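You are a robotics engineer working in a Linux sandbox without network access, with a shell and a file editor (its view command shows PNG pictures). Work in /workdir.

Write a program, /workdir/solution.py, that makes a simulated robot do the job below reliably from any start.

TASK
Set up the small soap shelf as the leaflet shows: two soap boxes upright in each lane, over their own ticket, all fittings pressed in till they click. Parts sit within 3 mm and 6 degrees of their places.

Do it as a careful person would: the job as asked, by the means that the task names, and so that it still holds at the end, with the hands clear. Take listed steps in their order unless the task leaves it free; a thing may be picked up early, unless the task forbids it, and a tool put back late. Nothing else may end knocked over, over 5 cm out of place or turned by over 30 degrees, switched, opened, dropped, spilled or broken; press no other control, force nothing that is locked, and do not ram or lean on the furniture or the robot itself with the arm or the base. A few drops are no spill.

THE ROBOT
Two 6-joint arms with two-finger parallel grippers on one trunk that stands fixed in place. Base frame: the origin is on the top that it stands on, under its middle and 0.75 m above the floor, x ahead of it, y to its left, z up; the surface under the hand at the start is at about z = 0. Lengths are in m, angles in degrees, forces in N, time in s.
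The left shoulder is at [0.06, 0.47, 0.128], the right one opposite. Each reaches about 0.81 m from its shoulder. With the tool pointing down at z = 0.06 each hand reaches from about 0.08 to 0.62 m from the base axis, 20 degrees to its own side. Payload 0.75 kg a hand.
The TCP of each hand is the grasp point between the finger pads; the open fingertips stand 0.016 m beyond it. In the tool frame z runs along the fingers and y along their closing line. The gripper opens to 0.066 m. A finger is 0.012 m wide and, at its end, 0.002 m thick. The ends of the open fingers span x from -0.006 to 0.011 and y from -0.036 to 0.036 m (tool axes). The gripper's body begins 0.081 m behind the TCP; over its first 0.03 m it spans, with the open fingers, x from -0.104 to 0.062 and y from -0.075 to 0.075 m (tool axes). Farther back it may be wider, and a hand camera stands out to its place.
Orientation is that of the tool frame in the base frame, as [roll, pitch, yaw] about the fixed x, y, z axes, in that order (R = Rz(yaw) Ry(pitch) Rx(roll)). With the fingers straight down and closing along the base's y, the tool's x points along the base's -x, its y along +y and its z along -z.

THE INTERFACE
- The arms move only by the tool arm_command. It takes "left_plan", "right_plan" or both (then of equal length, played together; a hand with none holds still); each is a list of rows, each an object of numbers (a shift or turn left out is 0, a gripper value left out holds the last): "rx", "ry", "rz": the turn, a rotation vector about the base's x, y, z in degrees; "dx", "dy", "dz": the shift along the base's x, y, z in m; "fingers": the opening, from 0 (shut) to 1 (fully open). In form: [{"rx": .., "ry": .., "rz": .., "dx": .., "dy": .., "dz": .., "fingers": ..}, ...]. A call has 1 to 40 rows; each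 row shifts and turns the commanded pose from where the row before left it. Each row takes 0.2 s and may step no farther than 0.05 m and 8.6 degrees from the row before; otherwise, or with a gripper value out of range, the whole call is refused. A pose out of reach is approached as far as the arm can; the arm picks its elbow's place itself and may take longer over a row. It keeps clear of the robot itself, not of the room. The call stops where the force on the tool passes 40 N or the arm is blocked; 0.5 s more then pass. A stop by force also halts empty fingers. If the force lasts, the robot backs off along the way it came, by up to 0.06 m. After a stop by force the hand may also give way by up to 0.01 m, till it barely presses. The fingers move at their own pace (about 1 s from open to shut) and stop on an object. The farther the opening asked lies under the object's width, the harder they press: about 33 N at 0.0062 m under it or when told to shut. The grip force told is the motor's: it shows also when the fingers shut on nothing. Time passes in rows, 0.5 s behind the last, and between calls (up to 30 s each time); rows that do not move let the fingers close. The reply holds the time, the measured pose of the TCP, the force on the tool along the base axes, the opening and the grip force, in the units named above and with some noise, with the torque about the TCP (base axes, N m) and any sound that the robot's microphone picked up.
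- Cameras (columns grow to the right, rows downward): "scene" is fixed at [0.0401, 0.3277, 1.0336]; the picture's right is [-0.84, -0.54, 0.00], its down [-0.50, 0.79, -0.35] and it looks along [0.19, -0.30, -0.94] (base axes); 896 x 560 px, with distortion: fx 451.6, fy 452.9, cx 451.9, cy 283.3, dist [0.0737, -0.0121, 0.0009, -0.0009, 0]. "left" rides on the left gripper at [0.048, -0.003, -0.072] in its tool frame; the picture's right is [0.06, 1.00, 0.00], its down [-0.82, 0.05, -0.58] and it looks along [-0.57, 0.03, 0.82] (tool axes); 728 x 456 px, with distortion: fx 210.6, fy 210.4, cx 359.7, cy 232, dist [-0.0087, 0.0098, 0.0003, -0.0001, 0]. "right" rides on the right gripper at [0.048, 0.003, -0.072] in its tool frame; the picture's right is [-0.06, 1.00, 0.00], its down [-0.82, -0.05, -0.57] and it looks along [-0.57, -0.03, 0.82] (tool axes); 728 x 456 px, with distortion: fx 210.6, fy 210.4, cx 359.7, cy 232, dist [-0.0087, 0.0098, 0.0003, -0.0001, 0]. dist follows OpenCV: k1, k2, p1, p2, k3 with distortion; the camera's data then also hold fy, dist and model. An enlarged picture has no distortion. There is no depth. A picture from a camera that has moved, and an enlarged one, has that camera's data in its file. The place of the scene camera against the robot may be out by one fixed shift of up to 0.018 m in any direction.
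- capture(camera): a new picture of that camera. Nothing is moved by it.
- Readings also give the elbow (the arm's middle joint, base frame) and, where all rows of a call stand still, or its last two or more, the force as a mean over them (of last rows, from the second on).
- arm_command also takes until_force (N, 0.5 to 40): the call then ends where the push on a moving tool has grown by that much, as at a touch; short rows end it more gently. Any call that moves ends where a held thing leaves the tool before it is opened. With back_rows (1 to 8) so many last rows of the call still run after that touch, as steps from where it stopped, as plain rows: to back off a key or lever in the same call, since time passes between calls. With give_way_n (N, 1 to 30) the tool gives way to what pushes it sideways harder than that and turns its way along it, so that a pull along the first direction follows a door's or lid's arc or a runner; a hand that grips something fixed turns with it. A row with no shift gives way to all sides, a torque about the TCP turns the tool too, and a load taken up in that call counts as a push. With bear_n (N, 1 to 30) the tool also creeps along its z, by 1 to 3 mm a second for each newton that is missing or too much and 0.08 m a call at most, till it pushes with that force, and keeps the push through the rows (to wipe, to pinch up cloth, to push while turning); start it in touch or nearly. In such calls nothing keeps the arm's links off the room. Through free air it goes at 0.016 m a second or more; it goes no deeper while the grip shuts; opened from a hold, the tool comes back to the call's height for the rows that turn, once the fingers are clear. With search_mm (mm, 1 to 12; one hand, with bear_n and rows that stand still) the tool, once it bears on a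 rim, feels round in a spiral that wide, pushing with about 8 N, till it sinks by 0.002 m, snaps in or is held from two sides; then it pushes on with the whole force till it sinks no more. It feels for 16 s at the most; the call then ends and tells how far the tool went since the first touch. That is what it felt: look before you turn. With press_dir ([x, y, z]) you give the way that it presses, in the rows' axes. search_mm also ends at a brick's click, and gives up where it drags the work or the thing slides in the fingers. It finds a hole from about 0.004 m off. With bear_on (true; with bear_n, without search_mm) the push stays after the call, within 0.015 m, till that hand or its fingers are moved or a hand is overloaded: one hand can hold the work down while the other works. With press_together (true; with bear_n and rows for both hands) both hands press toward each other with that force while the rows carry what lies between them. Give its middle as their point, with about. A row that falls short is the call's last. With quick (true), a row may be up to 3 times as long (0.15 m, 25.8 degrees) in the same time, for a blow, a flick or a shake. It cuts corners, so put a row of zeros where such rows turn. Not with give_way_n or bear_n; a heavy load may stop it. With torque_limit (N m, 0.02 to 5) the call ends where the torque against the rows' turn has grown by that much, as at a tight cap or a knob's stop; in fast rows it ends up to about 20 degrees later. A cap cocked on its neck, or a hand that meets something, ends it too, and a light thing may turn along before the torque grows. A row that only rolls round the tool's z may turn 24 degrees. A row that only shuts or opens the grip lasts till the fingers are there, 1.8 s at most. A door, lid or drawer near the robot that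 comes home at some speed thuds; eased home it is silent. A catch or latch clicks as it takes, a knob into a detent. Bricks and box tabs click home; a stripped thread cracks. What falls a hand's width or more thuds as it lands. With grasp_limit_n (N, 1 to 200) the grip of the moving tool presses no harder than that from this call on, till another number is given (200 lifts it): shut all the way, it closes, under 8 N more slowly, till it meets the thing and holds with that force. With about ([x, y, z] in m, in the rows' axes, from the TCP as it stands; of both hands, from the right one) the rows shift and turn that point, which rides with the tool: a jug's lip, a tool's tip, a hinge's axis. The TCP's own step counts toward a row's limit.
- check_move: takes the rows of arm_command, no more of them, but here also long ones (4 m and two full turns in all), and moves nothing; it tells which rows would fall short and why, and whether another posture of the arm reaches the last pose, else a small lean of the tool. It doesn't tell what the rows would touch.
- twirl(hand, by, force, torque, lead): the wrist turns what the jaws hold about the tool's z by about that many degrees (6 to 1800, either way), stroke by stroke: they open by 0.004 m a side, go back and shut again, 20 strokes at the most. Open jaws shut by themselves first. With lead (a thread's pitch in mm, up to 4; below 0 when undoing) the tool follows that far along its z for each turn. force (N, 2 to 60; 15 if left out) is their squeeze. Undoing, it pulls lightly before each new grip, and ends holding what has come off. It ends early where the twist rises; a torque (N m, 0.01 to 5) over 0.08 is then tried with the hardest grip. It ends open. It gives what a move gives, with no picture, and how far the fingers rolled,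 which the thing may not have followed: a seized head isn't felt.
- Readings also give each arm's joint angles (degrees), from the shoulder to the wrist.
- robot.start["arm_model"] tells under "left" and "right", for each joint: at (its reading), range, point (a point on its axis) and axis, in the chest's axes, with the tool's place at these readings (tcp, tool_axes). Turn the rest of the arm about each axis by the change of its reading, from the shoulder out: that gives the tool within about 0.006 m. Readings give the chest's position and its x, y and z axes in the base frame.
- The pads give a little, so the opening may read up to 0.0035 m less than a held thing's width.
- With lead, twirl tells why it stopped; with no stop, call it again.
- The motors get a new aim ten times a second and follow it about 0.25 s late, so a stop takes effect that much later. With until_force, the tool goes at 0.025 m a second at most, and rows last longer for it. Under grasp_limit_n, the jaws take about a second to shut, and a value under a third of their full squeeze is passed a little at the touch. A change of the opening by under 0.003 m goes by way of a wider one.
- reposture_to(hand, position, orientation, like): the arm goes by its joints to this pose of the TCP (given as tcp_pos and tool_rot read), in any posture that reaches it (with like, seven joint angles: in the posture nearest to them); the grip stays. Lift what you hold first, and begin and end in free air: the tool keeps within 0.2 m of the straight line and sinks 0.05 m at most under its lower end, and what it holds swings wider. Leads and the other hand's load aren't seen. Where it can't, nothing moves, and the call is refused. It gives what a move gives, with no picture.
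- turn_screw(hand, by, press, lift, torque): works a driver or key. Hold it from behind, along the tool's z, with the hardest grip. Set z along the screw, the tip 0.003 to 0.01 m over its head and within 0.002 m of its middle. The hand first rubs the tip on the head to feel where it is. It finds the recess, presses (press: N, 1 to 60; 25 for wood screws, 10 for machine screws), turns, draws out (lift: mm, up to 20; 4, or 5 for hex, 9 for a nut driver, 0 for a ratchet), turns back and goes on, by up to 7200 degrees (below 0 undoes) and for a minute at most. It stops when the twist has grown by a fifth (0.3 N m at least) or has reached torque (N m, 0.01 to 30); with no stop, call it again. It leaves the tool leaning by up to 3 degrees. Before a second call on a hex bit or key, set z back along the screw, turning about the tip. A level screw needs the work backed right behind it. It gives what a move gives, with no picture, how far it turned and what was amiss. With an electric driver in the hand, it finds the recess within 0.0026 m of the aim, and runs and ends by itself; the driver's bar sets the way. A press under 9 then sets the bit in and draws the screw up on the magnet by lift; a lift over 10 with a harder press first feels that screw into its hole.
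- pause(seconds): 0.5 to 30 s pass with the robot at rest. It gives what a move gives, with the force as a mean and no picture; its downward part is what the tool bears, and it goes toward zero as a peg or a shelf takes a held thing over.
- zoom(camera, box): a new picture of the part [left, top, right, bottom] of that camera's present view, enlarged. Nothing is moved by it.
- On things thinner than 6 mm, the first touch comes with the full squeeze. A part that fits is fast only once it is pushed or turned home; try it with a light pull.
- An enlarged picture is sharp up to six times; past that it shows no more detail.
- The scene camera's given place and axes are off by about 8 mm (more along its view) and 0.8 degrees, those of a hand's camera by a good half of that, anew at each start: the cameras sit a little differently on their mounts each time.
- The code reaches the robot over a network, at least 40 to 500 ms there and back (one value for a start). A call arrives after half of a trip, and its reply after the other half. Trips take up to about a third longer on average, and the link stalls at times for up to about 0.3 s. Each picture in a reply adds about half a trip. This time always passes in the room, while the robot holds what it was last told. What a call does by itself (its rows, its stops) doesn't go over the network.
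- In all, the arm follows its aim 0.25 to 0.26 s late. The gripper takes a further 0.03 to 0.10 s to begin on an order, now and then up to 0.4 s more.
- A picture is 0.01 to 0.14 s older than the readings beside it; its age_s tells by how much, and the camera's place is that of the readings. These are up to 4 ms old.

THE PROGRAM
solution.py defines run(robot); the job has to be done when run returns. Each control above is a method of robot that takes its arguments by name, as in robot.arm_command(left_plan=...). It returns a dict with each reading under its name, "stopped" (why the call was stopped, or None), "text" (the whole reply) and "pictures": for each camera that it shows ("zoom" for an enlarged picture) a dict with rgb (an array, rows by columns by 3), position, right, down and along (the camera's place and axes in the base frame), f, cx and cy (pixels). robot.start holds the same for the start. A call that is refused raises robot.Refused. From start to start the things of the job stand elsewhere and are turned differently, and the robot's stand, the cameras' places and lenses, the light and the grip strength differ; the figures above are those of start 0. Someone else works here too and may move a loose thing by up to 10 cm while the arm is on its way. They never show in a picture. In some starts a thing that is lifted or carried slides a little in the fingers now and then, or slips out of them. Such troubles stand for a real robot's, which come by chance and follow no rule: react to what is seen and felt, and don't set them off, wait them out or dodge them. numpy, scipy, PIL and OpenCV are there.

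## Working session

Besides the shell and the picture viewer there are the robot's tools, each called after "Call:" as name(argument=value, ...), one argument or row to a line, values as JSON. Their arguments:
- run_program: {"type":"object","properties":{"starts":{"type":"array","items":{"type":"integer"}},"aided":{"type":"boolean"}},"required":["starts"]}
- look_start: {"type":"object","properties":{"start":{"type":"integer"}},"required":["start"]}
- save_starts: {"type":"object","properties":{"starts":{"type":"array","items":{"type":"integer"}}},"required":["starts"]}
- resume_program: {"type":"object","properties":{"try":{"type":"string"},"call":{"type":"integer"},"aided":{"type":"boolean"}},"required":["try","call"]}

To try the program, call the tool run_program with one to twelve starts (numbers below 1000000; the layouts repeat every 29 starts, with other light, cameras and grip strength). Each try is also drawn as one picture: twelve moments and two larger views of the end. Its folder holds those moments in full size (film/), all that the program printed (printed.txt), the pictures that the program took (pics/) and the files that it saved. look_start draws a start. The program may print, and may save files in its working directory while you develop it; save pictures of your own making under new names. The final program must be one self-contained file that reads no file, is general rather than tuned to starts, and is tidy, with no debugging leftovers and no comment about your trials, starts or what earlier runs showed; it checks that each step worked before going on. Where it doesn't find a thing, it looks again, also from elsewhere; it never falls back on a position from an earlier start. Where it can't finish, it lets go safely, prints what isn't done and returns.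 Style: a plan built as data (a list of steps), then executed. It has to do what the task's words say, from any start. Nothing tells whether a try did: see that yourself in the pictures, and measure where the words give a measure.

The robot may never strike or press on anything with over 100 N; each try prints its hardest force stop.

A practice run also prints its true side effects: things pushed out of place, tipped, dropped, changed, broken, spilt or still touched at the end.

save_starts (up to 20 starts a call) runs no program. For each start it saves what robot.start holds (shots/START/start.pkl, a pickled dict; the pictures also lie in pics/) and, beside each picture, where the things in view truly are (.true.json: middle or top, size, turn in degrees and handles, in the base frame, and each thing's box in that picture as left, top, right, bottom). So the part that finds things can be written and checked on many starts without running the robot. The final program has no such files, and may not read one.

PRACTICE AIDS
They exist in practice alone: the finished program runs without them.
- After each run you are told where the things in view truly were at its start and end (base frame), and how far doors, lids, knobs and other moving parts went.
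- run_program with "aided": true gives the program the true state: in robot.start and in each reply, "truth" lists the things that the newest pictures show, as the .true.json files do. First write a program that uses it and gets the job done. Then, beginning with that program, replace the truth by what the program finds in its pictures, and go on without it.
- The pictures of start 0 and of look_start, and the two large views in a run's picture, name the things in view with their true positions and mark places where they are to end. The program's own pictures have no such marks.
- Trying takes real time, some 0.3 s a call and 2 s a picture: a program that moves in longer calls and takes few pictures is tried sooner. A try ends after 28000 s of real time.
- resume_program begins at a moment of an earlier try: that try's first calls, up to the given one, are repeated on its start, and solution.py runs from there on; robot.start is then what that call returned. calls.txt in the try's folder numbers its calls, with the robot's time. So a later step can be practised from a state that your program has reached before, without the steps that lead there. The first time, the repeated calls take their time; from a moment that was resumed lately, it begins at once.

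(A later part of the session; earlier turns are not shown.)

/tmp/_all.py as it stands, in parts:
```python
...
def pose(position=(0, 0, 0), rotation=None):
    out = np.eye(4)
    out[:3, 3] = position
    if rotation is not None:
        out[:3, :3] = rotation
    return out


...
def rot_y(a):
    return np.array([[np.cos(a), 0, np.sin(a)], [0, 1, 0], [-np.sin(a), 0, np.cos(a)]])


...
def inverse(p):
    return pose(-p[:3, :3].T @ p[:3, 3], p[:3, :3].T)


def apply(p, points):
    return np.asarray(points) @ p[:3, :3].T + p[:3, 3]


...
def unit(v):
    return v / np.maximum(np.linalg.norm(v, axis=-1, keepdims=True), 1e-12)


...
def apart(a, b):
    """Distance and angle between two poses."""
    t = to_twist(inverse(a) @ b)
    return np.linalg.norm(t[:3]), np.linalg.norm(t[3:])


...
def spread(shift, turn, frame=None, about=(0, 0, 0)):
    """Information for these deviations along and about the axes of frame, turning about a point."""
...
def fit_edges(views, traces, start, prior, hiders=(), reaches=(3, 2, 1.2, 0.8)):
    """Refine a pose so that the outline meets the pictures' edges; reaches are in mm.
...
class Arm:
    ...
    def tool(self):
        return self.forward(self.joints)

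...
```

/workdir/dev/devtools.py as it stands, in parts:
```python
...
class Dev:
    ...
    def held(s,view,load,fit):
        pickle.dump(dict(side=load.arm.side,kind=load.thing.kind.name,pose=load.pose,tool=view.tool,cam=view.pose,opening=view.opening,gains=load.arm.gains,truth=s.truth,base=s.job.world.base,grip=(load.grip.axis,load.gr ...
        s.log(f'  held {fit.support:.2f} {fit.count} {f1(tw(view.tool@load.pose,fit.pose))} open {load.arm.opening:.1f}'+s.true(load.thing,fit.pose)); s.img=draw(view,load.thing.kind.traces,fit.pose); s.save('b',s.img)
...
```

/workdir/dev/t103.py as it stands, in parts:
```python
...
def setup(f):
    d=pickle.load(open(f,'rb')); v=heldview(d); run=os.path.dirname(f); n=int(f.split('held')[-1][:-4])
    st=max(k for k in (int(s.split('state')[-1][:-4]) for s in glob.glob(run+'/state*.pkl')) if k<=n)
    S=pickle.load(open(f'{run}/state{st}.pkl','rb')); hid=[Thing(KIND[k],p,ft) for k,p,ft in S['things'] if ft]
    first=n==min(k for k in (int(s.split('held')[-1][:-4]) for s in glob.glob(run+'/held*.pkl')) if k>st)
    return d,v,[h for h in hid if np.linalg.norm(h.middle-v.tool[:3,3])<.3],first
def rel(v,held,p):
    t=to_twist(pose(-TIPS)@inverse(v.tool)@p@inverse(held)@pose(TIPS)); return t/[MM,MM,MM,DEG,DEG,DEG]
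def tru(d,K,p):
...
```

```bash
cd /workdir; cat src/h_plan.py; cat dev/t120.py dev/t115.py
```

```text
# ---------------------------------------------------------------- choosing how to move a part

CARRY = 0.12                # height of the fingertips, and of what they hold, on the way
TILTS = np.r_[-90:-20:10, -20:20:5, 20:91:10]
ASIDE = np.array([(0, 0)] + [spot for far in (8, 16, 28, 42) for spot in arc((0, 0), far, 0, 315, 8)]) * MM


@dataclass(frozen=True, eq=False)
class Hold:
    grip: Grip
    tool: np.ndarray        # the tool's pose in the part's frame
    cost: float = 0.0
    leeway: float = 0.0     # how much of the margins it may use up


@dataclass
class Move:
    arm: Arm
    thing: Thing
    hold: Hold
    take: list              # the tool's poses from above the part down to it
    opening: float          # of the fingers on that way
    way: list               # the part's poses from above its goal down to it
    step: Step = None       # what it completes; none for a stop on the table


@functools.lru_cache(None)
def holds(kind):
    """All the ways to hold a part with nothing but the pads touching it."""
    found = []
    for grip, sign, tilt in itertools.product(kind.grips, (1, -1), TILTS):
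        closing = np.eye(3)[grip.axis] * sign
        axes = np.c_[np.cross(closing, grip.along), closing, grip.along] @ rot_y(tilt * DEG)
        tool = pose(np.array(grip.tips) * MM - axes @ TIPS, axes)
        shut, opened = (gap((gripper(opening), tool), (kind.shape, np.eye(4)), 5 * MM)
                        for opening in (grip.width + 4, grip.width + 10))
        if shut > 0.9 * MM:
            eye = apply(tool, CAMERA)
            too_near = np.mean(np.linalg.norm(kind.shape.outline(eye)[0] - eye, axis=1) < NEAREST)
            found.append(Hold(grip, tool, grip.cost + 2 * (1 - opened / (5 * MM)) ** 2 + 6 * too_near ** 2))
    return found


def suits(hold, rest):
    """Whether a hold comes from above, and clear of the table, when the part lies like this."""
    tool = rest @ hold.tool
    return tool[2, 2] < -0.55 and apply(tool, gripper(hold.grip.opening).corners)[:, 2].min() > 2 * MM


@functools.lru_cache(None)
def stages(kind):
    """The ways to lie from which a part can be stood up: each with the number of moves that this
    takes, and the holds for the first of them."""
    found, left = [(kind.shape.rests[0], 0, [])], kind.shape.rests[1:]
    for moves in (1, 2):
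        useful = [hold for hold in holds(kind) if any(suits(hold, rest) for rest, *_ in found)]
        for rest in left:
            if onward := [hold for hold in useful if suits(hold, rest)]:
                found.append((rest, moves, onward))
        left = [rest for rest in left if not any(rest is stage[0] for stage in found)]
    return found


def way_down(kind, placed):
    """The poses of a part on its way down to the table."""
    top = np.ptp(apply(placed, kind.shape.corners)[:, 2])
    return [raised(placed, height) for height in (max(top - 8 * MM, 40 * MM), 20 * MM, 8 * MM, 0)]


def rise(kind, placed, hold):
    """How far the fingers must rise from a hold to be well above the part."""
    top = apply(placed, kind.shape.corners)[:, 2].max()
    return max(top + 18 * MM - apply(placed @ hold.tool, TIPS)[2], 45 * MM)


def rising(kind, placed, hold, up=(0, 0, 1)):
    return [shifted(placed, np.multiply(up, far)) for far in (rise(kind, placed, hold) / up[2], 20 * MM, 0)]


def strain(arm, tool, fine=True):
    """How awkward a pose is for an arm; infinite out of reach. A stretched arm is poor at fine work."""
    slant = math.degrees(math.acos(min(-tool[2, 2], 1)))
    if slant > 62:
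        return np.inf
    q = arm.backward(tool)
    spare = arm.spare(q) / DEG
    if spare < 1.5:
        return np.inf
    return ((slant / 32) ** 2 + max(1 - spare / 14, 0) ** 2 * 2 + (q[5] / np.pi) ** 2 * 0.3
            + fine * (max(62 - q[2] / DEG, 0) / 14) ** 2)


def within_reach(arm, placed, tool):
    """A part's pose, leant towards the shoulder if the arm that holds it needs that."""
    across = np.cross((0, 0, 1), unit((arm.shoulder - placed[:3, 3]) * (1, 1, 0)))
    for lean in (0, 4, 8, 12):
        leant = pose(placed[:3, 3], cv2.Rodrigues(across * lean * DEG)[0] @ placed[:3, :3])
        if arm.backward(leant @ tool)[2] > LOWEST[2] + 12 * DEG:
            break
    return leant


def squeeze(world, arm, tools, opening, ignore, leeway):
    """How cramped some poses are; infinite where one of them touches."""
    least = 8 * MM
    for tool in tools:
        least = min(least, world.arm_clearance(arm, arm.backward(tool), opening, ignore))
        if least < -leeway:
            return np.inf
    return (1 - least / (8 * MM)) ** 2 * 2


def climb(world, arm, tool, opening, thing=None, held=None):
    """Postures from a pose up to carrying height, as steep as reach and room allow; none if it is shut in."""
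    lowest = apply(tool, TIPS)[2] if held is None else apply(tool @ held, thing.kind.shape.corners)[:, 2].min()
    path, height = [arm.backward(tool)], max(CARRY - lowest, 0)
    needed = min(world.arm_clearance(arm, path[0], opening, thing, held), 0) - 0.1 * MM
    count = int(np.ceil(height / (25 * MM)))
    for _ in range(count):
        for aside in ASIDE:
            higher = shifted(tool, (*aside, height / count))
            q = arm.backward(higher)
            if arm.spare(q) > DEG and world.arm_clearance(arm, q, opening, thing, held) > needed:
                break
        else:
            return None
        path, tool = path + [q], higher
    return path


class Option:
    """A hold at one end of a move. Whether it has room is worked out only when asked."""

    def __init__(self, world, arm, thing, hold, way, opening, extra=0.0):
        self.world, self.arm, self.thing, self.hold = world, arm, thing, hold
        self.way, self.opening = way, opening
        tool = way[-1] @ hold.tool
        self.strain = strain(arm, tool)
        if self.strain < np.inf:
            self.way = [within_reach(arm, way[0], hold.tool), *way[1:]]
            self.strain = max(self.strain, *(strain(arm, stop @ hold.tool, False) for stop in self.way[:2]))
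            self.strain += hold.cost / 2 + extra + 1.5 * sum(
                np.less(apart(tool, mishap), (25 * MM, 14 * DEG)).all() for mishap in world.mishaps)

    def cost(self):
        tools = [stop @ self.hold.tool for stop in self.way[::-1]]
        cost = self.strain + squeeze(self.world, self.arm, tools, self.opening, self.thing, self.hold.leeway)
        free = cost < np.inf and climb(self.world, self.arm, tools[-1], self.opening, self.thing,
                                       inverse(self.hold.tool))
        return cost if free else np.inf


def take_options(world, arms, thing, placed):
    """Ways to take a part; where they are poor, also with the fingers leaning, which tip it a little."""
    options, top = [], apply(placed, thing.kind.shape.corners)[:, 2].max()
    for leans in ((0,), (-8, 8), (-16, 16), (-22, 22)):
        for arm, hold, lean in itertools.product(arms, holds(thing.kind), leans):
            grip = hold.grip
            tips, axis = np.array(grip.tips) * MM, np.cross(placed[2, :3], np.eye(3)[grip.axis])
            tipped = placed @ pose(tips) @ from_twist(np.r_[0, 0, 0, axis * lean * DEG]) @ pose(-tips)
            opening = grip.opening + 2 * round((top - apply(placed, tips)[2]) / MM * abs(lean) * DEG)
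            up = unit((0, 0, 1) - placed[:3, grip.axis] * placed[2, grip.axis])
            if (tipped @ hold.tool)[2, 2] < -0.4 and up[2] > 0.6 and opening <= FULL_OPENING:
                options.append(Option(world, arm, thing, hold, rising(thing.kind, tipped, hold, up), opening,
                                      abs(lean) / 6))
        options = [option for option in options if option.strain < np.inf]
        if cheapest([[option] for option in options], 2.5)[1]:
            break
    return options


def seat_options(world, arms, thing, step, choice):
    turns = [np.eye(4)] + [flat(0, 0, np.pi)] * thing.kind.two_faced
    options = (Option(world, arm, thing, hold, [world.base @ step.seat @ stop @ turn for stop in step.way],
                      step.opening(hold.grip))
               for arm in arms for hold in choice for turn in turns)
    return [option for option in options if option.strain < np.inf]


def pairs(takes, puts):
    """The moves that use one arm and one hold at both ends."""
    by_hold = {}
    for put in puts:
        by_hold.setdefault((put.arm, put.hold), []).append(put)
    return [(take, put) for take in takes for put in by_hold.get((take.arm, take.hold), ())]


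def cheapest(chains, limit=np.inf):
    """The chain of options that costs least, with its cost."""
    best = (limit, None)
    for bound, chain in sorted(((sum(o.strain for o in chain), chain) for chain in chains),
                               key=lambda item: item[0]):
        if bound >= best[0]:
            break
        for option in chain:
            bound += option.cost - option.strain
            if bound >= best[0]:
                break
        else:
            best = (bound, chain)
    return best


def free_places(world, thing):
    """Where on the table a thing could stand, each with how crowded it is there."""
    spots = np.array(list(itertools.product(np.arange(0.14, 0.6, 0.04), np.arange(-0.38, 0.4, 0.04), [0])))
    room = np.full(len(spots), 0.09)
    for shape, placed in world.fixed + [other.body for other in world.things if other is not thing]:
        room = np.minimum(room, shape.distance(apply(inverse(placed), spots + (0, 0, CELL))))
    return [(flat(x, y, yaw * DEG), (0.09 - free) * 20)
            for (x, y, _), free in zip(spots, room) if free > 0.03 for yaw in range(0, 360, 30)]


def best_of(options, count, limit):
    chosen = []
    for option in sorted(options, key=lambda option: option.strain):
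        if len(chosen) < count and option.strain < limit and option.cost < limit:
            chosen.append(option)
    return chosen


def stop_over(world, later, thing, takes, rest, onward, limit, keep_off):
    """The cheapest move to the table after which one of the onward holds can take the part later on."""
    ranked = []
    for spot, crowding in free_places(world, thing) if takes and onward else ():
        if keep_off is None or np.linalg.norm(spot[:3, 3] - keep_off) > 0.17:
            placed = spot @ rest
            first = min(take.cost + strain(take.arm, placed @ take.hold.tool) for take in takes)
            if first < limit:
                second = min(cost + strain(arm, placed @ hold.tool) for arm, hold, cost in onward)
                ranked.append((crowding + first + second, crowding, placed))
    best = (limit, None)
    for rank, (bound, crowding, placed) in enumerate(sorted(ranked, key=lambda item: item[0])[:600]):
        if bound >= best[0] - 0.3 or (best[1] and rank > 60):
            break
        if world.clearance((thing.kind.shape, raised(placed, MM)), thing, table=False) < 12 * MM:
            continue
        down = way_down(thing.kind, placed)
        first, chain = cheapest(pairs(takes, [
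            Option(world, take.arm, thing, take.hold, down, take.hold.grip.opening, crowding)
            for take in takes]), best[0])
        if chain:
            second, goes_on = cheapest(
                ([Option(later, arm, thing, hold, rising(thing.kind, placed, hold), hold.grip.opening, cost)]
                 for arm, hold, cost in onward), best[0] - first)
            if goes_on:
                best = (first + second, as_move(*chain))
    return best


def relay(world, later, arms, thing, step, limit, keep_off=None):
    """The cheapest move to a stop on the table from which a part can later go to its place.

    A fallen part that cannot be stood up at once is turned part of the way."""
    takes, best = take_options(world, arms, thing, thing.pose), (limit, None)
    for rest, moves, choice in stages(thing.kind)[:1 if thing.upright else None]:
        if moves:
            onward = [(arm, hold, 5 * moves) for arm in arms for hold in choice]
        else:
            onward = [(arm, put.hold, put.cost) for arm in arms for put in best_of(
                seat_options(later, [arm], thing, step, holds(thing.kind)), 5, limit)]
        fitting = best_of([take for take in takes if suits(take.hold, rest)], 14, limit)
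        best = min(best, stop_over(world, later, thing, fitting, rest, onward, best[0], keep_off),
                   key=lambda found: found[0])
    return best


def as_move(take, put, step=None):
    return Move(take.arm, take.thing, take.hold, [stop @ take.hold.tool for stop in take.way],
                take.opening, put.way, step)


def easiest_take(world, arms, thing):
    return cheapest([option] for option in take_options(world, arms, thing, thing.pose))[0]


def fetching(world, arms, thing, limit, keep_off=None):
    """A move that brings a part to where it is easy to take when its turn comes."""
    step, later = world.at_turn_of(thing.kind)
    return relay(world, later, arms, thing, step, limit, keep_off)[1]


def early_move(world, arms):
    """A move for a part that the shelf would hem in before its turn, if there is one."""
    for thing in world.loose:
        then = easiest_take(world.at_turn_of(thing.kind)[1], arms, thing)
        if then > 4 and then > easiest_take(world, arms, thing) + 2:
            move = fetching(world, arms, thing, 20)
            if move:
                return move


def next_move(world, arms, step):
    """The best move towards a step: straight to its place, to a stop on the table, or making room."""
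    parts = [thing for thing in world.loose if thing.kind is step.kind]
    parts = [thing for thing in parts if gap(thing.body, (BASE, world.base)) < 3 * MM
             or thing.middle[2] > 0.055 or not thing.upright] or parts
    cost, chain = cheapest([pair for thing in parts if thing.upright for pair in pairs(
        take_options(world, arms, thing, thing.pose), seat_options(world, arms, thing, step, holds(step.kind)))])
    move = chain and as_move(*chain, step)
    for thing in parts:
        if cost > 4:
            longer, first = relay(world, world, arms, thing, step, min(cost - 2, 20))
            if first:
                cost, move = longer + 2, first
    for thing in parts:
        for other in sorted(world.loose, key=lambda other: np.linalg.norm(other.middle - thing.middle))[1:5]:
            if not move and easiest_take(
                    world.having([t for t in world.things if t is not other]), arms, thing) < np.inf:
                move = fetching(world, arms, other, 20, thing.middle)
    return move


def tipped_for(hold, kind, rest, angle):
    """A way to lie, tipped up on an edge so that the fingers point more steeply down."""
    axis = unit(np.cross((rest @ hold.tool)[:3, 2], (0, 0, -1)))
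    placed = from_twist(np.r_[0, 0, 0, axis * angle]) @ rest
    return raised(placed, -apply(placed, kind.shape.corners)[:, 2].min())


def ways_on(world, load, step):
    """The way for a part that is in the hand already: to a step's place, or else to the table.

    If it sits so crookedly that it cannot be laid flat, it is set down on an edge."""
    arm, thing, kind = load.arm, load.thing, load.thing.kind
    hold = Hold(load.grip, inverse(load.pose), leeway=1.5 * MM)
    if step:
        _, chain = cheapest([option] for option in seat_options(world, [arm], thing, step, [hold]))
        if chain:
            return chain[0].way, step
    for angle in np.arange(0, 70, 10) * DEG:
        rests = [(tipped_for(hold, kind, rest, angle), moves) for rest, moves, _ in stages(kind)]
        places = [(spot @ rest, crowding + 5 * moves) for rest, moves in rests if suits(hold, rest)
                  for spot, crowding in free_places(world, thing)]
        _, chain = cheapest(
            [Option(world, arm, thing, hold, way_down(kind, placed), load.grip.opening, cost)]
            for placed, cost in places + load.stop_over
            if world.clearance((kind.shape, raised(placed, MM)), thing, table=False) > 12 * MM)
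        if chain:
            return chain[0].way, None
    raise Trouble(f"there is no room to set the {kind.name} down")


def route(world, arm, start, goal, opening, thing=None, held=None):
    """Postures that lead from one to another clear of everything, as directly as can be."""
    def room(path):
        least = 0.02
        for a, b in zip(path, path[1:]):
            for q in np.linspace(a, b, int(np.abs((b - a) * (2, 2, 2, 1, 1, 0.5)).max() / (6 * DEG)) + 2)[1:-1]:
                least = min(least, world.arm_clearance(arm, q, opening, thing, held))
        return least

    def drawn_in(q):
        return np.r_[q[0], PARKED[1:5], q[5]]

    middle = (start + goal) / 2
    paths = [[start, goal], [start, arm.backward(raised(arm.forward(middle), 0.04)), goal],
             [start, middle - (12 * DEG, 0, 0, 0, 0, 0), goal],
             [start, drawn_in(middle), goal], [start, drawn_in(start), drawn_in(goal), goal]]
    rooms = []
    for path in paths:
        rooms.append(room(path) if min(map(arm.spare, path[1:-1]), default=1) > 0 else -1)
        if rooms[-1] > 8 * MM:
            break
    if max(rooms) < min(world.arm_clearance(arm, start, opening, thing, held), 0) - 4 * MM:
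        raise NoWay(f"no free way for the {arm.side} arm")
    return paths[int(np.argmax(rooms))][1:]


def vantages(world, arm, target, count, besides=()):
    """Some postures, unlike each other and those besides, from which the camera sees a point."""
    found = []
    for yaw, tilt, lean, side, far in itertools.product(
            range(0, 360, 24), (-30, -15, 0, 20), (-15, 0, 15), (-0.6, 0, 0.6), (0.24, 0.3)):
        axes = pointing_down(yaw * DEG, tilt * DEG, lean * DEG)
        tool = pose(target - axes @ apply(arm.mount, unit(np.array([side, -0.55, 1])) * far), axes)
        if tool[2, 3] > CARRY + 0.03 and arm.spare(q := arm.backward(tool)) > 5 * DEG:
            found.append(q)
    chosen = []
    while found and len(chosen) < count:
        others = np.array([*besides, *chosen] or [PARKED])
        unlike = np.linalg.norm((np.array(found)[:, None] - others) * (2, 2, 2, 2, 2, 0.6), axis=2).min(1)
        q = found.pop(int(unlike.argmax()))
        if world.arm_clearance(arm, q, FULL_OPENING) > 15 * MM:
            chosen.append(q)
    return sorted(chosen, key=lambda q: q[5])
from t103 import *
def one(f):
    d=pickle.load(open(f,'rb'))
    if 'grip' not in d or d['opening']>10: return
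    d,v,load,fit=remeasure2(f); t=rel(v,d['pose'],fit.pose); e=tru(d,load.thing.kind,fit.pose) if d['kind']!='flag' else None
    return d['kind'].split()[-1],f,fit.support,fit.count,t,e,load.seen
if __name__=='__main__':
    with Pool(2) as p: R=[r for r in p.map(one,sorted(glob.glob('../runs/0[345]*/held*.pkl')),10) if r]
    pickle.dump(R,open('/tmp/held4.pkl','wb'))
    for k in('divider','fence','stop','flag'):
        S=[r for r in R if r[0]==k]; print(k,len(S),np.round(np.percentile([r[2] for r in S],[1,5,25,50]),2),np.percentile([r[3] for r in S],[1,5,25,50]))
    for r in R:
        if r[2]<.6 or np.linalg.norm(r[4][[0,2]])>3 or abs(r[4][4])>5: print(r[0],r[1][8:-4],'%.2f %d'%r[2:4],f1(r[4][[0,2,4]]),'' if r[5] is None else f1(r[5]),'' if r[6] else 'LOST')
from w import *
from multiprocessing import Pool
GROW=float(sys.argv[1]) if len(sys.argv)>1 and __name__=='__main__' else 0
def firsts():
    o={}
    for run in sorted(glob.glob('../runs/0[345][01234579]_*')):
        sts=sorted(glob.glob(run+'/state*.pkl'),key=lambda f:int(f.split('state')[-1][:-4]))
        if sts and int(sts[0].split('state')[-1][:-4])<100: o[int(run.split('start')[1])%29]=sts[0]
    return o
def sim(a):
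    lay,st=a; t0=time.time(); job=state(st,lay); W=job.world; R=[s.corners/MM for s in W.room.solids]
    L=R[-1]; back=R[-3][:,0].min(); left=R[-2][:,1].min(); near,right=(R[0][:,0].max(),R[1][:,1].max()) if len(R)>3 else (-30,-600)
    W.room=room(near,right,back-GROW,left-GROW,L[:,0].min()-GROW,(L[:,1].min()-GROW,L[:,1].max()+GROW)); notes=[]
    if wanting(W.things): notes.append('WANT '+str([k.name for k in wanting(W.things)]))
    for i,step in enumerate(PLAN):
        for n in range(8):
            try: m=job.choose(step)
            except Trouble as t:
                c=[x for x in W.loose if x.kind is step.kind]; notes.append(f'FAIL {step.kind.name} {[f1(x.middle/MM) for x in c]}')
                if c: c[0].pose=W.base@step.seat; c[0].fitted=True
                break
            if W.caution<1 or not m.step: notes.append(f'{m.thing.kind.name.split()[-1]}{"" if m.step else " relay"}'+(f' c{W.caution} {f1(m.thing.middle[:2]/MM)} {m.hold.grip.tips}' if W.caution<1 else ''))
            m.thing.pose=W.base@step.seat if m.step else m.way[-1]
            if m.step: m.thing.fitted=True; break
        else: notes.append('LOOP '+step.kind.name)
    return f'layout {lay} {st[8:]} {time.time()-t0:.0f}s: '+'; '.join(notes)
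if __name__=='__main__':
    F=firsts(); J=[(l,F[l]) for l in (map(int,sys.argv[2:]) if sys.argv[2:] else sorted(F))]
    with Pool(2) as p:
        for r in p.imap(sim,J): print(r,flush=True)
```

```bash
cd /workdir/dev; cat t103.py; cat t111.py; cat ../src/c_vision.py | sed -n 1,284p
```

```text
from t82 import *
def setup(f):
    d=pickle.load(open(f,'rb')); v=heldview(d); run=os.path.dirname(f); n=int(f.split('held')[-1][:-4])
    st=max(k for k in (int(s.split('state')[-1][:-4]) for s in glob.glob(run+'/state*.pkl')) if k<=n)
    S=pickle.load(open(f'{run}/state{st}.pkl','rb')); hid=[Thing(KIND[k],p,ft) for k,p,ft in S['things'] if ft]
    first=n==min(k for k in (int(s.split('held')[-1][:-4]) for s in glob.glob(run+'/held*.pkl')) if k>st)
    return d,v,[h for h in hid if np.linalg.norm(h.middle-v.tool[:3,3])<.3],first
def rel(v,held,p):
    t=to_twist(pose(-TIPS)@inverse(v.tool)@p@inverse(held)@pose(TIPS)); return t/[MM,MM,MM,DEG,DEG,DEG]
def tru(d,K,p):
    T=d['truth']
    if not T: return None
    T=T['things'] if isinstance(T,dict) else T
    e=err(d,Thing(K,p),p)
    if e is None: return None
    tb=[flat(*t['centre'][:2],t['yaw']*DEG) for t in T if 'base' in t['name']][0]; m=apply(tb@inverse(d['base'])@p,K.shape.middle)
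    t=min([t for t in T if K.name.split()[-1] in t['name']],key=lambda t:np.linalg.norm(m-t['centre']))
    return np.r_[e,t['tilt']-np.degrees(np.arccos(min(1,p[2,2])))]
def one(f):
    try: d,v,hid,first=setup(f)
    except Exception as e: return
    if 'grip' not in d: return
    K=KIND[d['kind']]; held=d['pose']; g=[g for g in K.grips if g.axis==d['grip'][0]][0]; down=unit(v.tool[2,:3]*(-1,0,-1))*MM
    def fit_from(h,slide,turn,reaches=(3,2,1.2,.8)):
        prior=spread(np.array((slide,.7,slide))*MM,np.array((1.5,turn,1.5))*DEG,h[:3,:3],apply(inverse(h),TIPS))
        ft=fit_edges([v],K.traces,v.tool@h,prior,hid,reaches); return ft.support,ft.count,rel(v,held,ft.pose),tru(d,K,ft.pose),ft.pose
    tight=fit_from(shifted(held,down*2),2.5,2) if g.width>10 else fit_from(held,.9,2)
    wide=[fit_from(pose(TIPS+down*far,rot_y(t*DEG))@pose(-TIPS)@held,4,8,(4,3,2,1.2,.8)) for far,t in [(2,0),(9,0),(-5,0)]+[(3,s*t) for t in(12,25,40,60,88) for s in(1,-1)]]
    return dict(f=f,kind=d['kind'].split()[-1],grip=d['grip'],first=first,tight=tight,wide=wide,asis=tru(d,K,v.tool@held),down=down/MM)
if __name__=='__main__':
    with Pool(2) as p: R=[r for r in p.map(one,sorted(glob.glob('../runs/*/held*.pkl')),10) if r]
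    pickle.dump(R,open('/tmp/held3.pkl','wb')); print(len(R))
from t82 import *
from t104 import R,fs
def one(r):
    t0=time.time(); d,v,load,fit=remeasure2(r['f']); t=to_twist(pose(-TIPS)@load.pose@inverse(d['pose'])@pose(TIPS))/[MM,MM,MM,DEG,DEG,DEG]
    return '%s %s | %s | %.2f %d x%5.1f z%5.1f r%4.0f seen %s %.1fs'%(r['kind'],r['f'][8:-4],fs(r['tight']),fit.support,fit.count,t[0],t[2],t[4],load.seen,time.time()-t0)
if __name__=='__main__':
    S=[r for r in R if r['tight'][0]<.76 and r['kind']!='flag']
    with Pool(2) as p: print('\n'.join(p.map(one,S)))
# ---------------------------------------------------------------- pictures

NEAREST = 55 * MM           # what is nearer to a camera is no use for measuring
TABLE = (-0.15, -0.09)
HUES = {"blue": (137, 28, 0.08), "lavender": (65, 28, 0.15), "red": (-2, 20, 0.2),
        "orange": (-51, 14, 0.2), "yellow": (-78, 5, 0.28), "olive": (-100, 10, 0.18)}


class View:
    """A picture without distortion, with the pose of the camera that took it."""

    def __init__(self, picture, balance=(1, 1, 1)):
        rgb = np.ascontiguousarray(picture["rgb"])
        self.focal = np.array([picture["f"], picture.get("fy", picture["f"])], float)
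        self.centre = np.array([picture["cx"], picture["cy"]], float) - 0.5
        if "dist" in picture:
            lens = np.c_[np.diag(np.r_[self.focal, 1])[:, :2], np.r_[self.centre, 1]]
            rgb = cv2.undistort(rgb, lens, np.array(picture["dist"], float))
        self.raw, self.balance = rgb, np.float32(balance)
        self.size = np.array(rgb.shape[1::-1])
        axes = np.array([picture[k] for k in ("right", "down", "along")], float).T
        self.pose = pose(picture["position"], Rotation.from_matrix(axes).as_matrix())
        self.blind = self.empty

    @property
    def empty(self):
        return ~self.raw.any(2)

    @property
    @functools.lru_cache(8)
    def rgb(self):
        return cv2.GaussianBlur(self.raw.astype(np.float32), (0, 0), 0.6) * self.balance

    def pixels(self, points):
        """Where points given in the camera's frame show."""
        return points[..., :2] / np.maximum(points[..., 2:], 0.005) * self.focal + self.centre

    def project(self, points):
        return self.pixels(apply(inverse(self.pose), points))

    def rays(self, pixels):
        xy = (np.asarray(pixels, float) - self.centre) / self.focal
        return np.concatenate([xy, np.ones(xy.shape[:-1] + (1,))], -1) @ self.pose[:3, :3].T

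    def ground(self, pixels, height=0.0):
        """The points at some height that show at these pixels."""
        rays = self.rays(pixels)
        return self.pose[:3, 3] + rays * (height - self.pose[2, 3]) / np.minimum(rays[..., 2:], -0.02)

    def sees(self, pixels):
        inside = ((pixels > 2) & (pixels < self.size - 3)).all(-1)
        return inside & ~pick_pixels(self.blind, pixels)

    def paint(self, bodies, corner=(0, 0), size=None, scale=1.0):
        """The silhouette of some placed shapes, as a mask of the picture or of a window in it."""
        mask = np.zeros((self.size if size is None else size)[::-1], np.uint8)
        for shape, placed in bodies:
            to_camera = inverse(self.pose) @ placed
            for solid in shape.solids:
                corners = ahead(apply(to_camera, solid.corners))
                if len(corners):
                    spots = (self.pixels(corners) + 0.5 - corner) * scale - 0.5
                    cv2.fillConvexPoly(mask, cv2.convexHull(np.int32(spots * 16)), 1, shift=4)
        return mask

    @functools.lru_cache(16)
    def map(self, colour):
        return likeness(self.rgb, colour)

    @functools.lru_cache(200)
    def packed_mask(self, colour):
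        return np.packbits(coloured(self.rgb, colour))

    def mask(self, colour):
        return np.unpackbits(self.packed_mask(colour), count=self.blind.size).reshape(self.blind.shape) > self.blind


def ahead(corners, near=0.01):
    """The corners of a convex solid, cut off just in front of the camera."""
    front, back = corners[corners[:, 2] > near], corners[corners[:, 2] <= near]
    if not len(back):
        return front
    share = (front[:, None, 2:] - near) / (front[:, None, 2:] - back[:, 2:])
    return np.vstack([front, (front[:, None] + (back - front[:, None]) * share).reshape(-1, 3)])


def pick_pixels(image, pixels):
    at = np.clip(np.rint(pixels), 0, np.array(image.shape[1::-1]) - 1).astype(int)
    return image[at[..., 1], at[..., 0]]


def sample(image, pixels):
    return cv2.remap(image, pixels.astype(np.float32), None, cv2.INTER_LINEAR,
                     borderMode=cv2.BORDER_REPLICATE)


def chroma(rgb):
    """Red and blue against green, which shade leaves alone."""
    level = np.log(rgb + np.float32(4))
    return level[..., 0] - level[..., 1], level[..., 2] - level[..., 1]


def white_balance(rgb):
    """Gains that give the table, which fills much of the picture, its own colour."""
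    red, blue = chroma(rgb.astype(np.float32))
    table = (rgb[..., 1] > 50) & (abs(red + 0.22) < 0.16) & (abs(blue + 0.12) < 0.16)
    if table.mean() < 0.03:
        return np.ones(3)
    return np.exp([TABLE[0] - np.median(red[table]), 0, TABLE[1] - np.median(blue[table])])


def likeness(rgb, colour):
    """A map that is higher on things of this colour than on what lies round them."""
    level = np.log(rgb.sum(2) + 15)
    if colour == "bright":
        return level * 1.2
    red, blue = chroma(rgb)
    if colour == "white":
        return level * 1.2 + np.clip(red + 0.5 * blue, -0.3, 0) * 4
    hue, half, least = HUES[colour]
    turned = (red + 0.07 + 1j * (blue + 0.05)) * np.complex64(np.exp(-1j * hue * DEG))
    strong = np.clip(turned.real / least - 1, 0, 1)
    aside = np.abs(turned.imag) - turned.real * np.float32(np.tan(half * DEG))
    return strong * np.clip(1 - aside / 0.05, 0, 1) * np.clip((rgb.max(2) - 18) / 15, 0, 1)


def coloured(rgb, colour):
    """The pixels that have this colour."""
    if colour in HUES:
        return likeness(rgb, colour) > 0.4
    red, blue = chroma(rgb)
    if colour == "table":
        return (red < -0.075) & (red > -0.33) & (abs(blue - 0.6 * red) < 0.075)
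    return (abs(red) < 0.07) & (abs(blue + 0.07) < 0.075) & (rgb[..., 1] > 75)


def grown(mask, pixels):
    return cv2.dilate(np.uint8(mask), np.ones((2 * pixels + 1,) * 2, np.uint8)) > 0


# ---------------------------------------------------------------- fitting shapes to edges

@dataclass
class Fit:
    pose: np.ndarray          # of the thing, in the frame of the view's pose
    support: float            # share of its visible outline that was found
    count: int                # outline points found
    weight: np.ndarray        # information about a twist in the thing's own frame


def outline_in(view, traces, placed, hiders):
    """The visible outline: points and outward directions in the thing's frame, and their colours.

    Other things hide it where they stand in front, or behind it in its own colour."""
    eye = apply(inverse(placed), view.pose[:3, 3])
    found = [(point, out, np.full(len(point), colour)) for point, out, colour in traces(eye)]
    point, out, colour = (np.concatenate(column) for column in zip(*found))
    world = apply(placed, point)
    keep = view.sees(view.project(world)) & (np.linalg.norm(point - eye, axis=1) > NEAREST)
    for other in hiders:
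        back = inverse(other.pose)
        origin = apply(back, view.pose[:3, 3])
        rays = apply(back, world[keep]) - origin
        begins = other.kind.shape.entry(origin, rays, 0.7 * MM)
        keep[keep] = np.where(colour[keep] == other.kind.colour, np.isinf(begins),
                              begins > 1 - 1.5 * MM / np.linalg.norm(rays, axis=1))
    return point[keep], out[keep], colour[keep]


def image_normals(view, to_camera, point, out):
    """Pixels of outline points, the edge's unit normal there and pixels per metre along it."""
    at = apply(to_camera, point)
    plane = unit(np.cross(at, np.cross(out @ to_camera[:3, :3].T, at)))
    normal = unit(plane[:, :2] / view.focal)
    return view.pixels(at), normal, view.focal[0] / np.maximum(at[:, 2], 0.01)


def find_edges(view, pixels, normal, colours, reach):
    """How far along each normal the colour falls off, and whether it clearly does."""
    steps = np.arange(-reach - 2.5, reach + 2.6, 0.5)
    line = pixels[:, None] + normal[:, None] * steps[:, None]
    side = normal[:, None, ::-1] * [1, -1]
    fall = np.zeros((len(pixels), len(steps) - 4))
    for colour in set(colours):
        rows = colours == colour
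        values = sum(sample(view.map(colour), line[rows] + k * side[rows]) for k in (-1, 0, 1)) / 3
        fall[rows] = values[:, :-4] - values[:, 4:]
    rgb = sum(sample(view.rgb, line + k * side) for k in (-1, 0, 1))
    contrast = np.linalg.norm(rgb[:, :-4] - rgb[:, 4:], axis=2)
    steps = steps[2:-2]
    peak = (fall >= np.roll(fall, 1, 1)) & (fall >= np.roll(fall, -1, 1)) & (np.abs(steps) <= reach)
    merit = peak * np.minimum(fall, 0.5) * (1 - 0.6 * (steps / (reach + 1.5)) ** 2)
    merit *= view.sees(line[:, 2:-2])
    best = merit.argmax(1)
    rows = np.arange(len(best))
    clear = merit[rows, best] > 0.07
    near = np.abs(np.arange(len(steps)) - best[:, None]) <= 2
    best = np.clip((contrast * near * (fall > 0)).argmax(1), 1, len(steps) - 2)
    left, mid, right = (contrast[rows, best + k] for k in (-1, 0, 1))
    nudge = np.clip(0.5 * (left - right) / np.minimum(left - 2 * mid + right, -1e-6), -0.5, 0.5)
    return steps[best] + 0.5 * nudge, clear


def pixel_rates(view, to_camera, point, normal):
    """How far each point moves along its normal (pixels) for a twist in the thing's frame."""
    at = apply(to_camera, point)
    scaled = normal * view.focal / at[:, 2:]
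    rate = np.c_[scaled, -(scaled * at[:, :2]).sum(1) / at[:, 2]] @ to_camera[:3, :3]
    return np.c_[rate, np.cross(point, rate)]


def spread(shift, turn, frame=None, about=(0, 0, 0)):
    """Information for these deviations along and about the axes of frame, turning about a point."""
    sigma = np.r_[np.broadcast_to(shift, 3), np.broadcast_to(turn, 3)]
    axes = np.eye(3) if frame is None else frame
    change = np.kron(np.eye(2), axes)
    change[:3, 3:] = axes @ np.cross(np.eye(3), about).T
    return change.T @ np.diag(sigma ** -2.0) @ change


def edges_in(view, traces, placed, hiders, reach, swell):
    """Outline points, the edges that a picture has near them, and what is known of those."""
    point, out, colours = outline_in(view, traces, placed, hiders)
    if len(point) >= 12:
        pixels, normal, scale = image_normals(view, inverse(view.pose) @ placed, point, out)
        reach = float(np.ceil(np.clip(reach * MM * np.median(scale), 2, 40)))
        offset, clear = find_edges(view, pixels + normal * swell, normal, colours, reach)
        return view, point, pixels + normal * (offset[:, None] + swell), normal, clear, reach, scale


def fit_edges(views, traces, start, prior, hiders=(), reaches=(3, 2, 1.2, 0.8)):
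    """Refine a pose so that the outline meets the pictures' edges; reaches are in mm.

    Blur and shade make a thing look a little larger or smaller all round, which is fitted too."""
    placed, swell = start, 0.0
    prior = np.pad(prior, (0, 1)) + np.diag([0] * 6 + [0.5 ** -2])
    for far in reaches:
        found = [edges for view in views if (edges := edges_in(view, traces, placed, hiders, far, swell))]
        if not found:
            return Fit(start, 0.0, 0, np.zeros((6, 6)))
        for width in (1.5, 1.0, 0.7, 0.6):
            weight, pull, met = 0, prior @ np.r_[to_twist(inverse(placed) @ start), -swell], []
            for view, point, edge, normal, clear, reach, scale in found:
                to_camera = inverse(view.pose) @ placed
                error = ((edge - view.pixels(apply(to_camera, point))) * normal).sum(1) - swell
                trust = clear * np.maximum(1 - (error / (width * reach + 0.3)) ** 2, 0) ** 2 / (1 + 0.5 * reach) ** 2
                rates = np.c_[pixel_rates(view, to_camera, point, normal), np.ones(len(point))]
                weight, pull = weight + (rates.T * trust) @ rates, pull + (rates.T * trust) @ error
                met += list(clear & (np.abs(error) < np.maximum(1.0, 0.4 * MM * scale)))
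            change = np.linalg.solve(weight + prior, pull)
            placed, swell = placed @ from_twist(change[:6]), swell + change[6]
    return Fit(placed, np.mean(met), sum(met), weight[:6, :6])


def slide_to_edges(views, traces, start, hiders=(), reach=20 * MM, turn=6 * DEG, step=1.5 * MM):
    """The level shift and turn of a pose that best lays its outline on the pictures' edges."""
    probes = []
    for view in views:
        point, out, colours = outline_in(view, traces, start, hiders)
        every = len(point) * len(views) // 300 + 1
        for colour in set(colours[::every]):
            own = np.flatnonzero(colours[::every] == colour) * every
            _, normal, scale = image_normals(view, inverse(view.pose) @ start, point[own], out[own])
            probes.append((view, view.map(colour), apply(start, point[own]),
                           normal * np.maximum(1.5, 0.7 * step * scale)[:, None]))
    if not probes:
        return start
    points = np.vstack([probe[2] for probe in probes])
    pivot = points.mean(0)
    arm = np.linalg.norm(points - pivot, axis=1).max()
    steps = np.arange(-round(reach / step), round(reach / step) + 1) * step
    grid = np.array([(x, y, 0) for x in steps for y in steps if np.hypot(x, y) <= reach * 1.01])
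    best = (-np.inf, start)
    for angle in np.linspace(-turn, turn, 2 * int(np.ceil(turn * arm / step / 1.5)) + 1):
        turned = pose(pivot, rot_z(angle)) @ pose(-pivot)
        score, shifts = np.zeros(len(grid)), grid @ rot_z(yaw_of(start) + angle).T
        for view, levels, world, across in probes:
            at = view.project(apply(turned, world)[None] + shifts[:, None])
            fall = sample(levels, at - across) - sample(levels, at + across)
            score += (np.clip(fall, -0.6, 0.6) * view.sees(at)).sum(1)
        k = score.argmax()
        if score[k] > best[0]:
            best = (score[k], pose(shifts[k]) @ turned @ start)
    return best[1]
```

```bash
cd /workdir/dev; grep -n "def remeasure2" -A16 t82.py; cat > t121.py <<'EOF'
from t103 import *
def one(f):
    try: d,v,hid,first=setup(f)
    except Exception as e: return
    if 'grip' not in d or d['opening']>10: return
    K=KIND[d['kind']]; held=d['pose']; down=unit(v.tool[2,:3]*(-1,0,-1))*MM
    def fit_from(far,turn,slide,swing,reaches=(3,2,1.2,.8)):
        h=pose(TIPS+down*far,rot_y(turn*DEG))@pose(-TIPS)@held
        prior=spread(np.array((slide,.7,slide))*MM,np.array((1.5,swing,1.5))*DEG,h[:3,:3],apply(inverse(h),TIPS))
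        return fit_edges([v],K.traces,v.tool@h,prior,hid,reaches)
    def merit(fit):
        at=pose(apply(inverse(held),TIPS)); s,t=apart(v.tool@held@at,fit.pose@at)
        return fit.count*(1.7-.7/max(fit.support,.01)-s/(70*MM)-t/(200*DEG))
    t=fit_from(0,0,.9,2)
    if t.support>=.8: return
    w=max((fit_from(far,turn,4,8,(4,3,2,1.2,.8)) for far,turn in [(2,0),(9,0),(-5,0)]+[(3,s*t) for t in(12,25,40,60,88) for s in(1,-1)]),key=merit)
    ok=merit(w)>merit(t)+.14*w.count and w.support>np.clip(t.support+.3,.82,.92)
    tr=lambda p: tru(d,K,p) if d['kind']!='flag' else None
    s=lambda ft:'%.2f %3d %s %s'%(ft.support,ft.count,f1(rel(v,held,ft.pose)[[0,2,4]]),'' if tr(ft.pose) is None else 'T'+f1(tr(ft.pose)))
    return '%-7s %s %s %s | %s | %s gain %.0f'%(d['kind'].split()[-1],f[8:-4],'F' if first else '-','WIDE' if ok else '    ',s(t),s(w),merit(w)-merit(t))
if __name__=='__main__':
    with Pool(2) as p: R=[r for r in p.map(one,sorted(glob.glob('../runs/0[345]*/held*.pkl')),10) if r]
    print('\n'.join(sorted(R)))
EOF
time python3 t121.py > /tmp/t121.txt; wc -l /tmp/t121.txt; awk '{s=($4=="WIDE")?$6:$5; if ($4=="WIDE" || s<0.62) print}' /tmp/t121.txt
```

```text
17:def remeasure2(f):
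18-    d=pickle.load(open(f,'rb')); v=heldview(d); run=os.path.dirname(f); n=int(f.split('held')[-1][:-4])
19-    st=max(k for k in (int(s.split('state')[-1][:-4]) for s in glob.glob(run+'/state*.pkl')) if k<=n)
20-    S=pickle.load(open(f'{run}/state{st}.pkl','rb')); W=World(); W.base=S['base']; W.things=[Thing(KIND[k],p,ft) for k,p,ft in S['things'] if ft]
21-    K=KIND[d['kind']]; g=[g for g in K.grips if g.axis==d['grip'][0]][0]
22-    job=Job.__new__(Job); job.world=W; job.load=Load(None,Thing(K,np.eye(4)),g,d['pose'],[]); out={}
23-    DEV.held=lambda view,load,fit: out.update(fit=fit)
24-    job.measure_load(v); DEV.truth=d['truth']; DEV.job=job; DEV.tbase=None
25-    return d,v,job.load,out['fit']
26-t56.remeasure2=remeasure2
27-if __name__=='__main__':
28-    J=[]
29-    for run in sorted(glob.glob('../runs/03[027]_*')+glob.glob('../runs/043_*')):
30-        H=sorted(glob.glob(run+'/held*.pkl'),key=lambda f:int(f.split('held')[-1][:-4])); L=open(run+'/log.txt').read().split('\n')
31-        I=[i for i,l in enumerate(L) if l.startswith('  held')]
32-        if len(I)!=len(H): print('skip',run); continue
33-        J+=[(f,nums(L[i+1])) for f,i in zip(H,I) if L[i+1].startswith('  base')]
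87 /tmp/t121.txt
divider 037_start45/held144 F      | 0.37  33 [-0.2 0.4 -2.6] T[-2.1 -1.4 1.1 -2.2] | 0.81 121 [-4.0 6.1 -17.5] T[-0.5 1.9 16.1 -17.6] gain 85
divider 043_start61/held92 F WIDE | 0.58  52 [0.0 0.0 0.2] T[0.1 -0.5 0.9 0.7] | 0.98 118 [1.6 7.5 -1.0] T[-0.4 -2.3 8.3 -1.8] gain 75
divider 043_start63/held138 - WIDE | 0.57  46 [-0.1 0.0 -0.3] T[-1.7 -1.0 -4.8 2.5] | 0.87  73 [-1.5 1.0 -7.9] T[-1.4 -1.9 -3.2 -5.0] gain 40
divider 049_start22/held163 F      | 0.50  25 [0.9 0.0 0.2]  | 0.75  38 [3.5 5.9 -26.5]  gain 13
divider 049_start22/held168 -      | 0.51  26 [-0.1 -0.3 0.3]  | 0.67  30 [-2.6 -4.9 -1.2]  gain 9
divider 049_start22/held171 -      | 0.16   7 [0.1 0.1 -0.2]  | 0.45  29 [6.4 10.4 2.8]  gain 19
divider 049_start22/held176 -      | 0.28  13 [0.0 0.0 -0.1]  | 0.54  29 [4.7 2.6 61.1]  gain 11
divider 049_start22/held181 -      | 0.27  12 [-0.2 -0.1 0.2]  | 0.62  32 [6.7 2.4 61.3]  gain 16
divider 049_start22/held186 -      | 0.49  22 [-0.1 0.1 0.1]  | 0.72  31 [2.0 4.6 13.7]  gain 13
fence   037_start36/held220 F      | 0.61  31 [-0.3 0.2 -0.4]  | 0.75  39 [-1.9 6.5 17.0]  gain 6
fence   037_start45/held202 F WIDE | 0.78  35 [-0.1 0.3 -0.3]  | 0.96  46 [-0.8 7.0 -0.8]  gain 12
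fence   043_start47/held180 F WIDE | 0.77  36 [-0.6 0.1 -0.4] T[-0.1 -0.8 -1.4 -0.5] | 0.94  45 [-2.7 6.5 14.7] T[4.4 -0.8 4.3 -14.6] gain 7
fence   043_start61/held186 F      | 0.53  25 [-0.3 0.2 -0.4] T[-0.6 -0.8 -3.3 -0.8] | 0.67  33 [-1.1 4.3 -2.7] T[-0.1 -0.5 0.9 -2.8] gain 10
fence   043_start61/held227 F      | 0.59  29 [-0.2 0.1 -0.3] T[-0.5 -0.6 -1.2 0.4] | 0.69  34 [-0.7 2.3 -1.4] T[0.3 -0.5 0.8 0.1] gain 7
fence   049_start23/held201 F WIDE | 0.80  35 [-0.3 0.0 -0.2]  | 0.93  39 [-2.3 2.0 -0.8]  gain 7
fence   051_start54/held207 F WIDE | 0.71  32 [-0.0 -0.0 0.1]  | 0.96  45 [-2.8 3.6 17.0]  gain 14
flag    032_start11/held604 F WIDE | 0.70  21 [-0.4 -0.1 -1.1]  | 0.97  32 [-3.8 9.0 -0.9]  gain 12
flag    032_start11/held626 - WIDE | 0.23   7 [0.1 -0.0 -0.1]  | 0.88  46 [-1.2 -4.1 25.2]  gain 43
flag    032_start11/held635 -      | 0.22   7 [0.0 -0.0 -0.0]  | 0.63  31 [1.8 2.2 22.0]  gain 24
flag    032_start11/held653 -      | 0.42  13 [0.0 -0.0 -0.0]  | 0.59  23 [-3.6 8.9 0.1]  gain 8
flag    051_start57/held644 - WIDE | 0.22   8 [0.0 0.1 -0.1]  | 1.00  30 [-2.2 2.5 -14.0]  gain 39
flag    051_start57/held655 - WIDE | 0.24   9 [-0.0 0.0 -0.0]  | 1.00  25 [-1.9 0.8 -16.0]  gain 34
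flag    051_start57/held672 -      | 0.03   1 [-0.0 -0.0 0.0]  | 0.00   0 [0.3 3.0 88.0]  gain 25
flag    051_start57/held686 -      | 0.03   1 [-0.0 -0.0 0.0]  | 0.00   0 [0.9 9.0 0.0]  gain 25
flag    051_start57/held762 -      | 0.07   3 [0.0 0.0 -0.0]  | 0.50  10 [-0.7 2.0 -43.2]  gain 27
flag    051_start57/held774 -      | 0.11   5 [-0.0 -0.0 0.0]  | 0.17   4 [-0.6 2.1 -42.9]  gain 12
flag    051_start57/held781 -      | 0.09   4 [-0.1 0.0 -0.0]  | 0.00   0 [1.0 2.8 -88.0]  gain 25
flag    051_start57/held793 -      | 0.00   0 [-0.0 -0.0 0.0]  | 0.00   0 [0.7 1.9 0.0]  gain 0
stop    032_start15/held376 F WIDE | 0.06   5 [-0.0 0.1 0.0] T[0.4 1.2 -4.6 12.9] | 0.94 112 [-0.7 4.7 -12.8] T[0.3 0.8 1.6 0.3] gain 146
stop    037_start40/held441 F WIDE | 0.72  72 [-0.2 0.0 -2.7] T[-0.2 -0.1 -0.1 2.2] | 0.98 108 [0.3 2.2 -4.3] T[-0.1 -0.0 2.4 0.6] gain 50
stop    037_start40/held479 F WIDE | 0.72  69 [-0.6 -0.1 -2.9] T[-1.0 0.2 0.1 1.9] | 1.00  99 [-0.5 2.3 -4.2] T[-1.0 -0.1 2.7 0.7] gain 45
stop    037_start47/held486 - WIDE | 0.37  26 [-0.0 -0.6 -0.4]  | 1.00  61 [-2.7 -3.3 -4.4]  gain 62
stop    037_start48/held468 F WIDE | 0.58  45 [1.2 0.4 -3.1]  | 1.00  76 [-1.7 6.2 -7.9]  gain 45
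stop    037_start48/held471 - WIDE | 0.78  59 [-0.3 0.7 -0.5]  | 1.00  76 [-1.9 5.7 -1.8]  gain 23
stop    043_start60/held468 F WIDE | 0.71  62 [-0.0 0.1 -1.8]  | 0.97  88 [-0.1 2.4 -3.6]  gain 38
stop    043_start60/held503 - WIDE | 0.14  14 [-0.2 0.1 -0.1] T[-0.2 1.9 1.6 9.9] | 1.00 100 [-2.2 0.3 -9.7] T[-0.1 -1.4 2.7 0.3] gain 138
stop    043_start64/held572 - WIDE | 0.22  22 [-0.2 0.4 -0.4] T[-0.9 3.5 2.9 9.6] | 0.95  86 [-3.6 -1.7 -9.3] T[-0.6 -0.5 1.2 1.1] gain 106
stop    047_start66/held461 F      | 0.59  61 [-0.2 0.4 -0.3] T[0.3 0.6 -0.8 0.7] | 0.81  83 [-1.3 4.9 1.0] T[-0.2 -0.1 3.3 -0.4] gain 32
stop    047_start66/held478 F WIDE | 0.67  61 [-0.2 -0.1 -1.5] T[-0.2 -0.1 -0.3 2.5] | 0.97  88 [0.0 2.9 -3.7] T[-0.2 0.0 3.0 0.3] gain 41
stop    047_start66/held498 F WIDE | 0.65  61 [-0.4 0.2 -0.7] T[-1.9 -1.0 -4.2 3.3] | 0.99 109 [1.3 7.9 2.5] T[-3.8 -1.2 3.9 1.4] gain 57
stop    047_start71/held498 F WIDE | 0.60  49 [-0.3 0.1 -0.5] T[-0.3 0.5 -2.7 4.1] | 0.96  77 [-1.6 4.1 -5.9] T[0.5 0.4 2.5 -0.1] gain 42
stop    051_start49/held443 F WIDE | 0.56  51 [-0.4 0.1 -1.3]  | 0.88  81 [-0.1 2.3 -3.6]  gain 47
stop    051_start57/held473 F      | 0.40  34 [-0.8 -0.2 -1.6]  | 0.79 100 [2.3 6.9 -11.6]  gain 68
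stop    051_start57/held476 - WIDE | 0.41  35 [-0.9 -0.2 -1.9]  | 0.84 107 [1.9 8.0 -11.9]  gain 76
real	0m37.910s
user	1m5.589s
sys	0m1.757s
```

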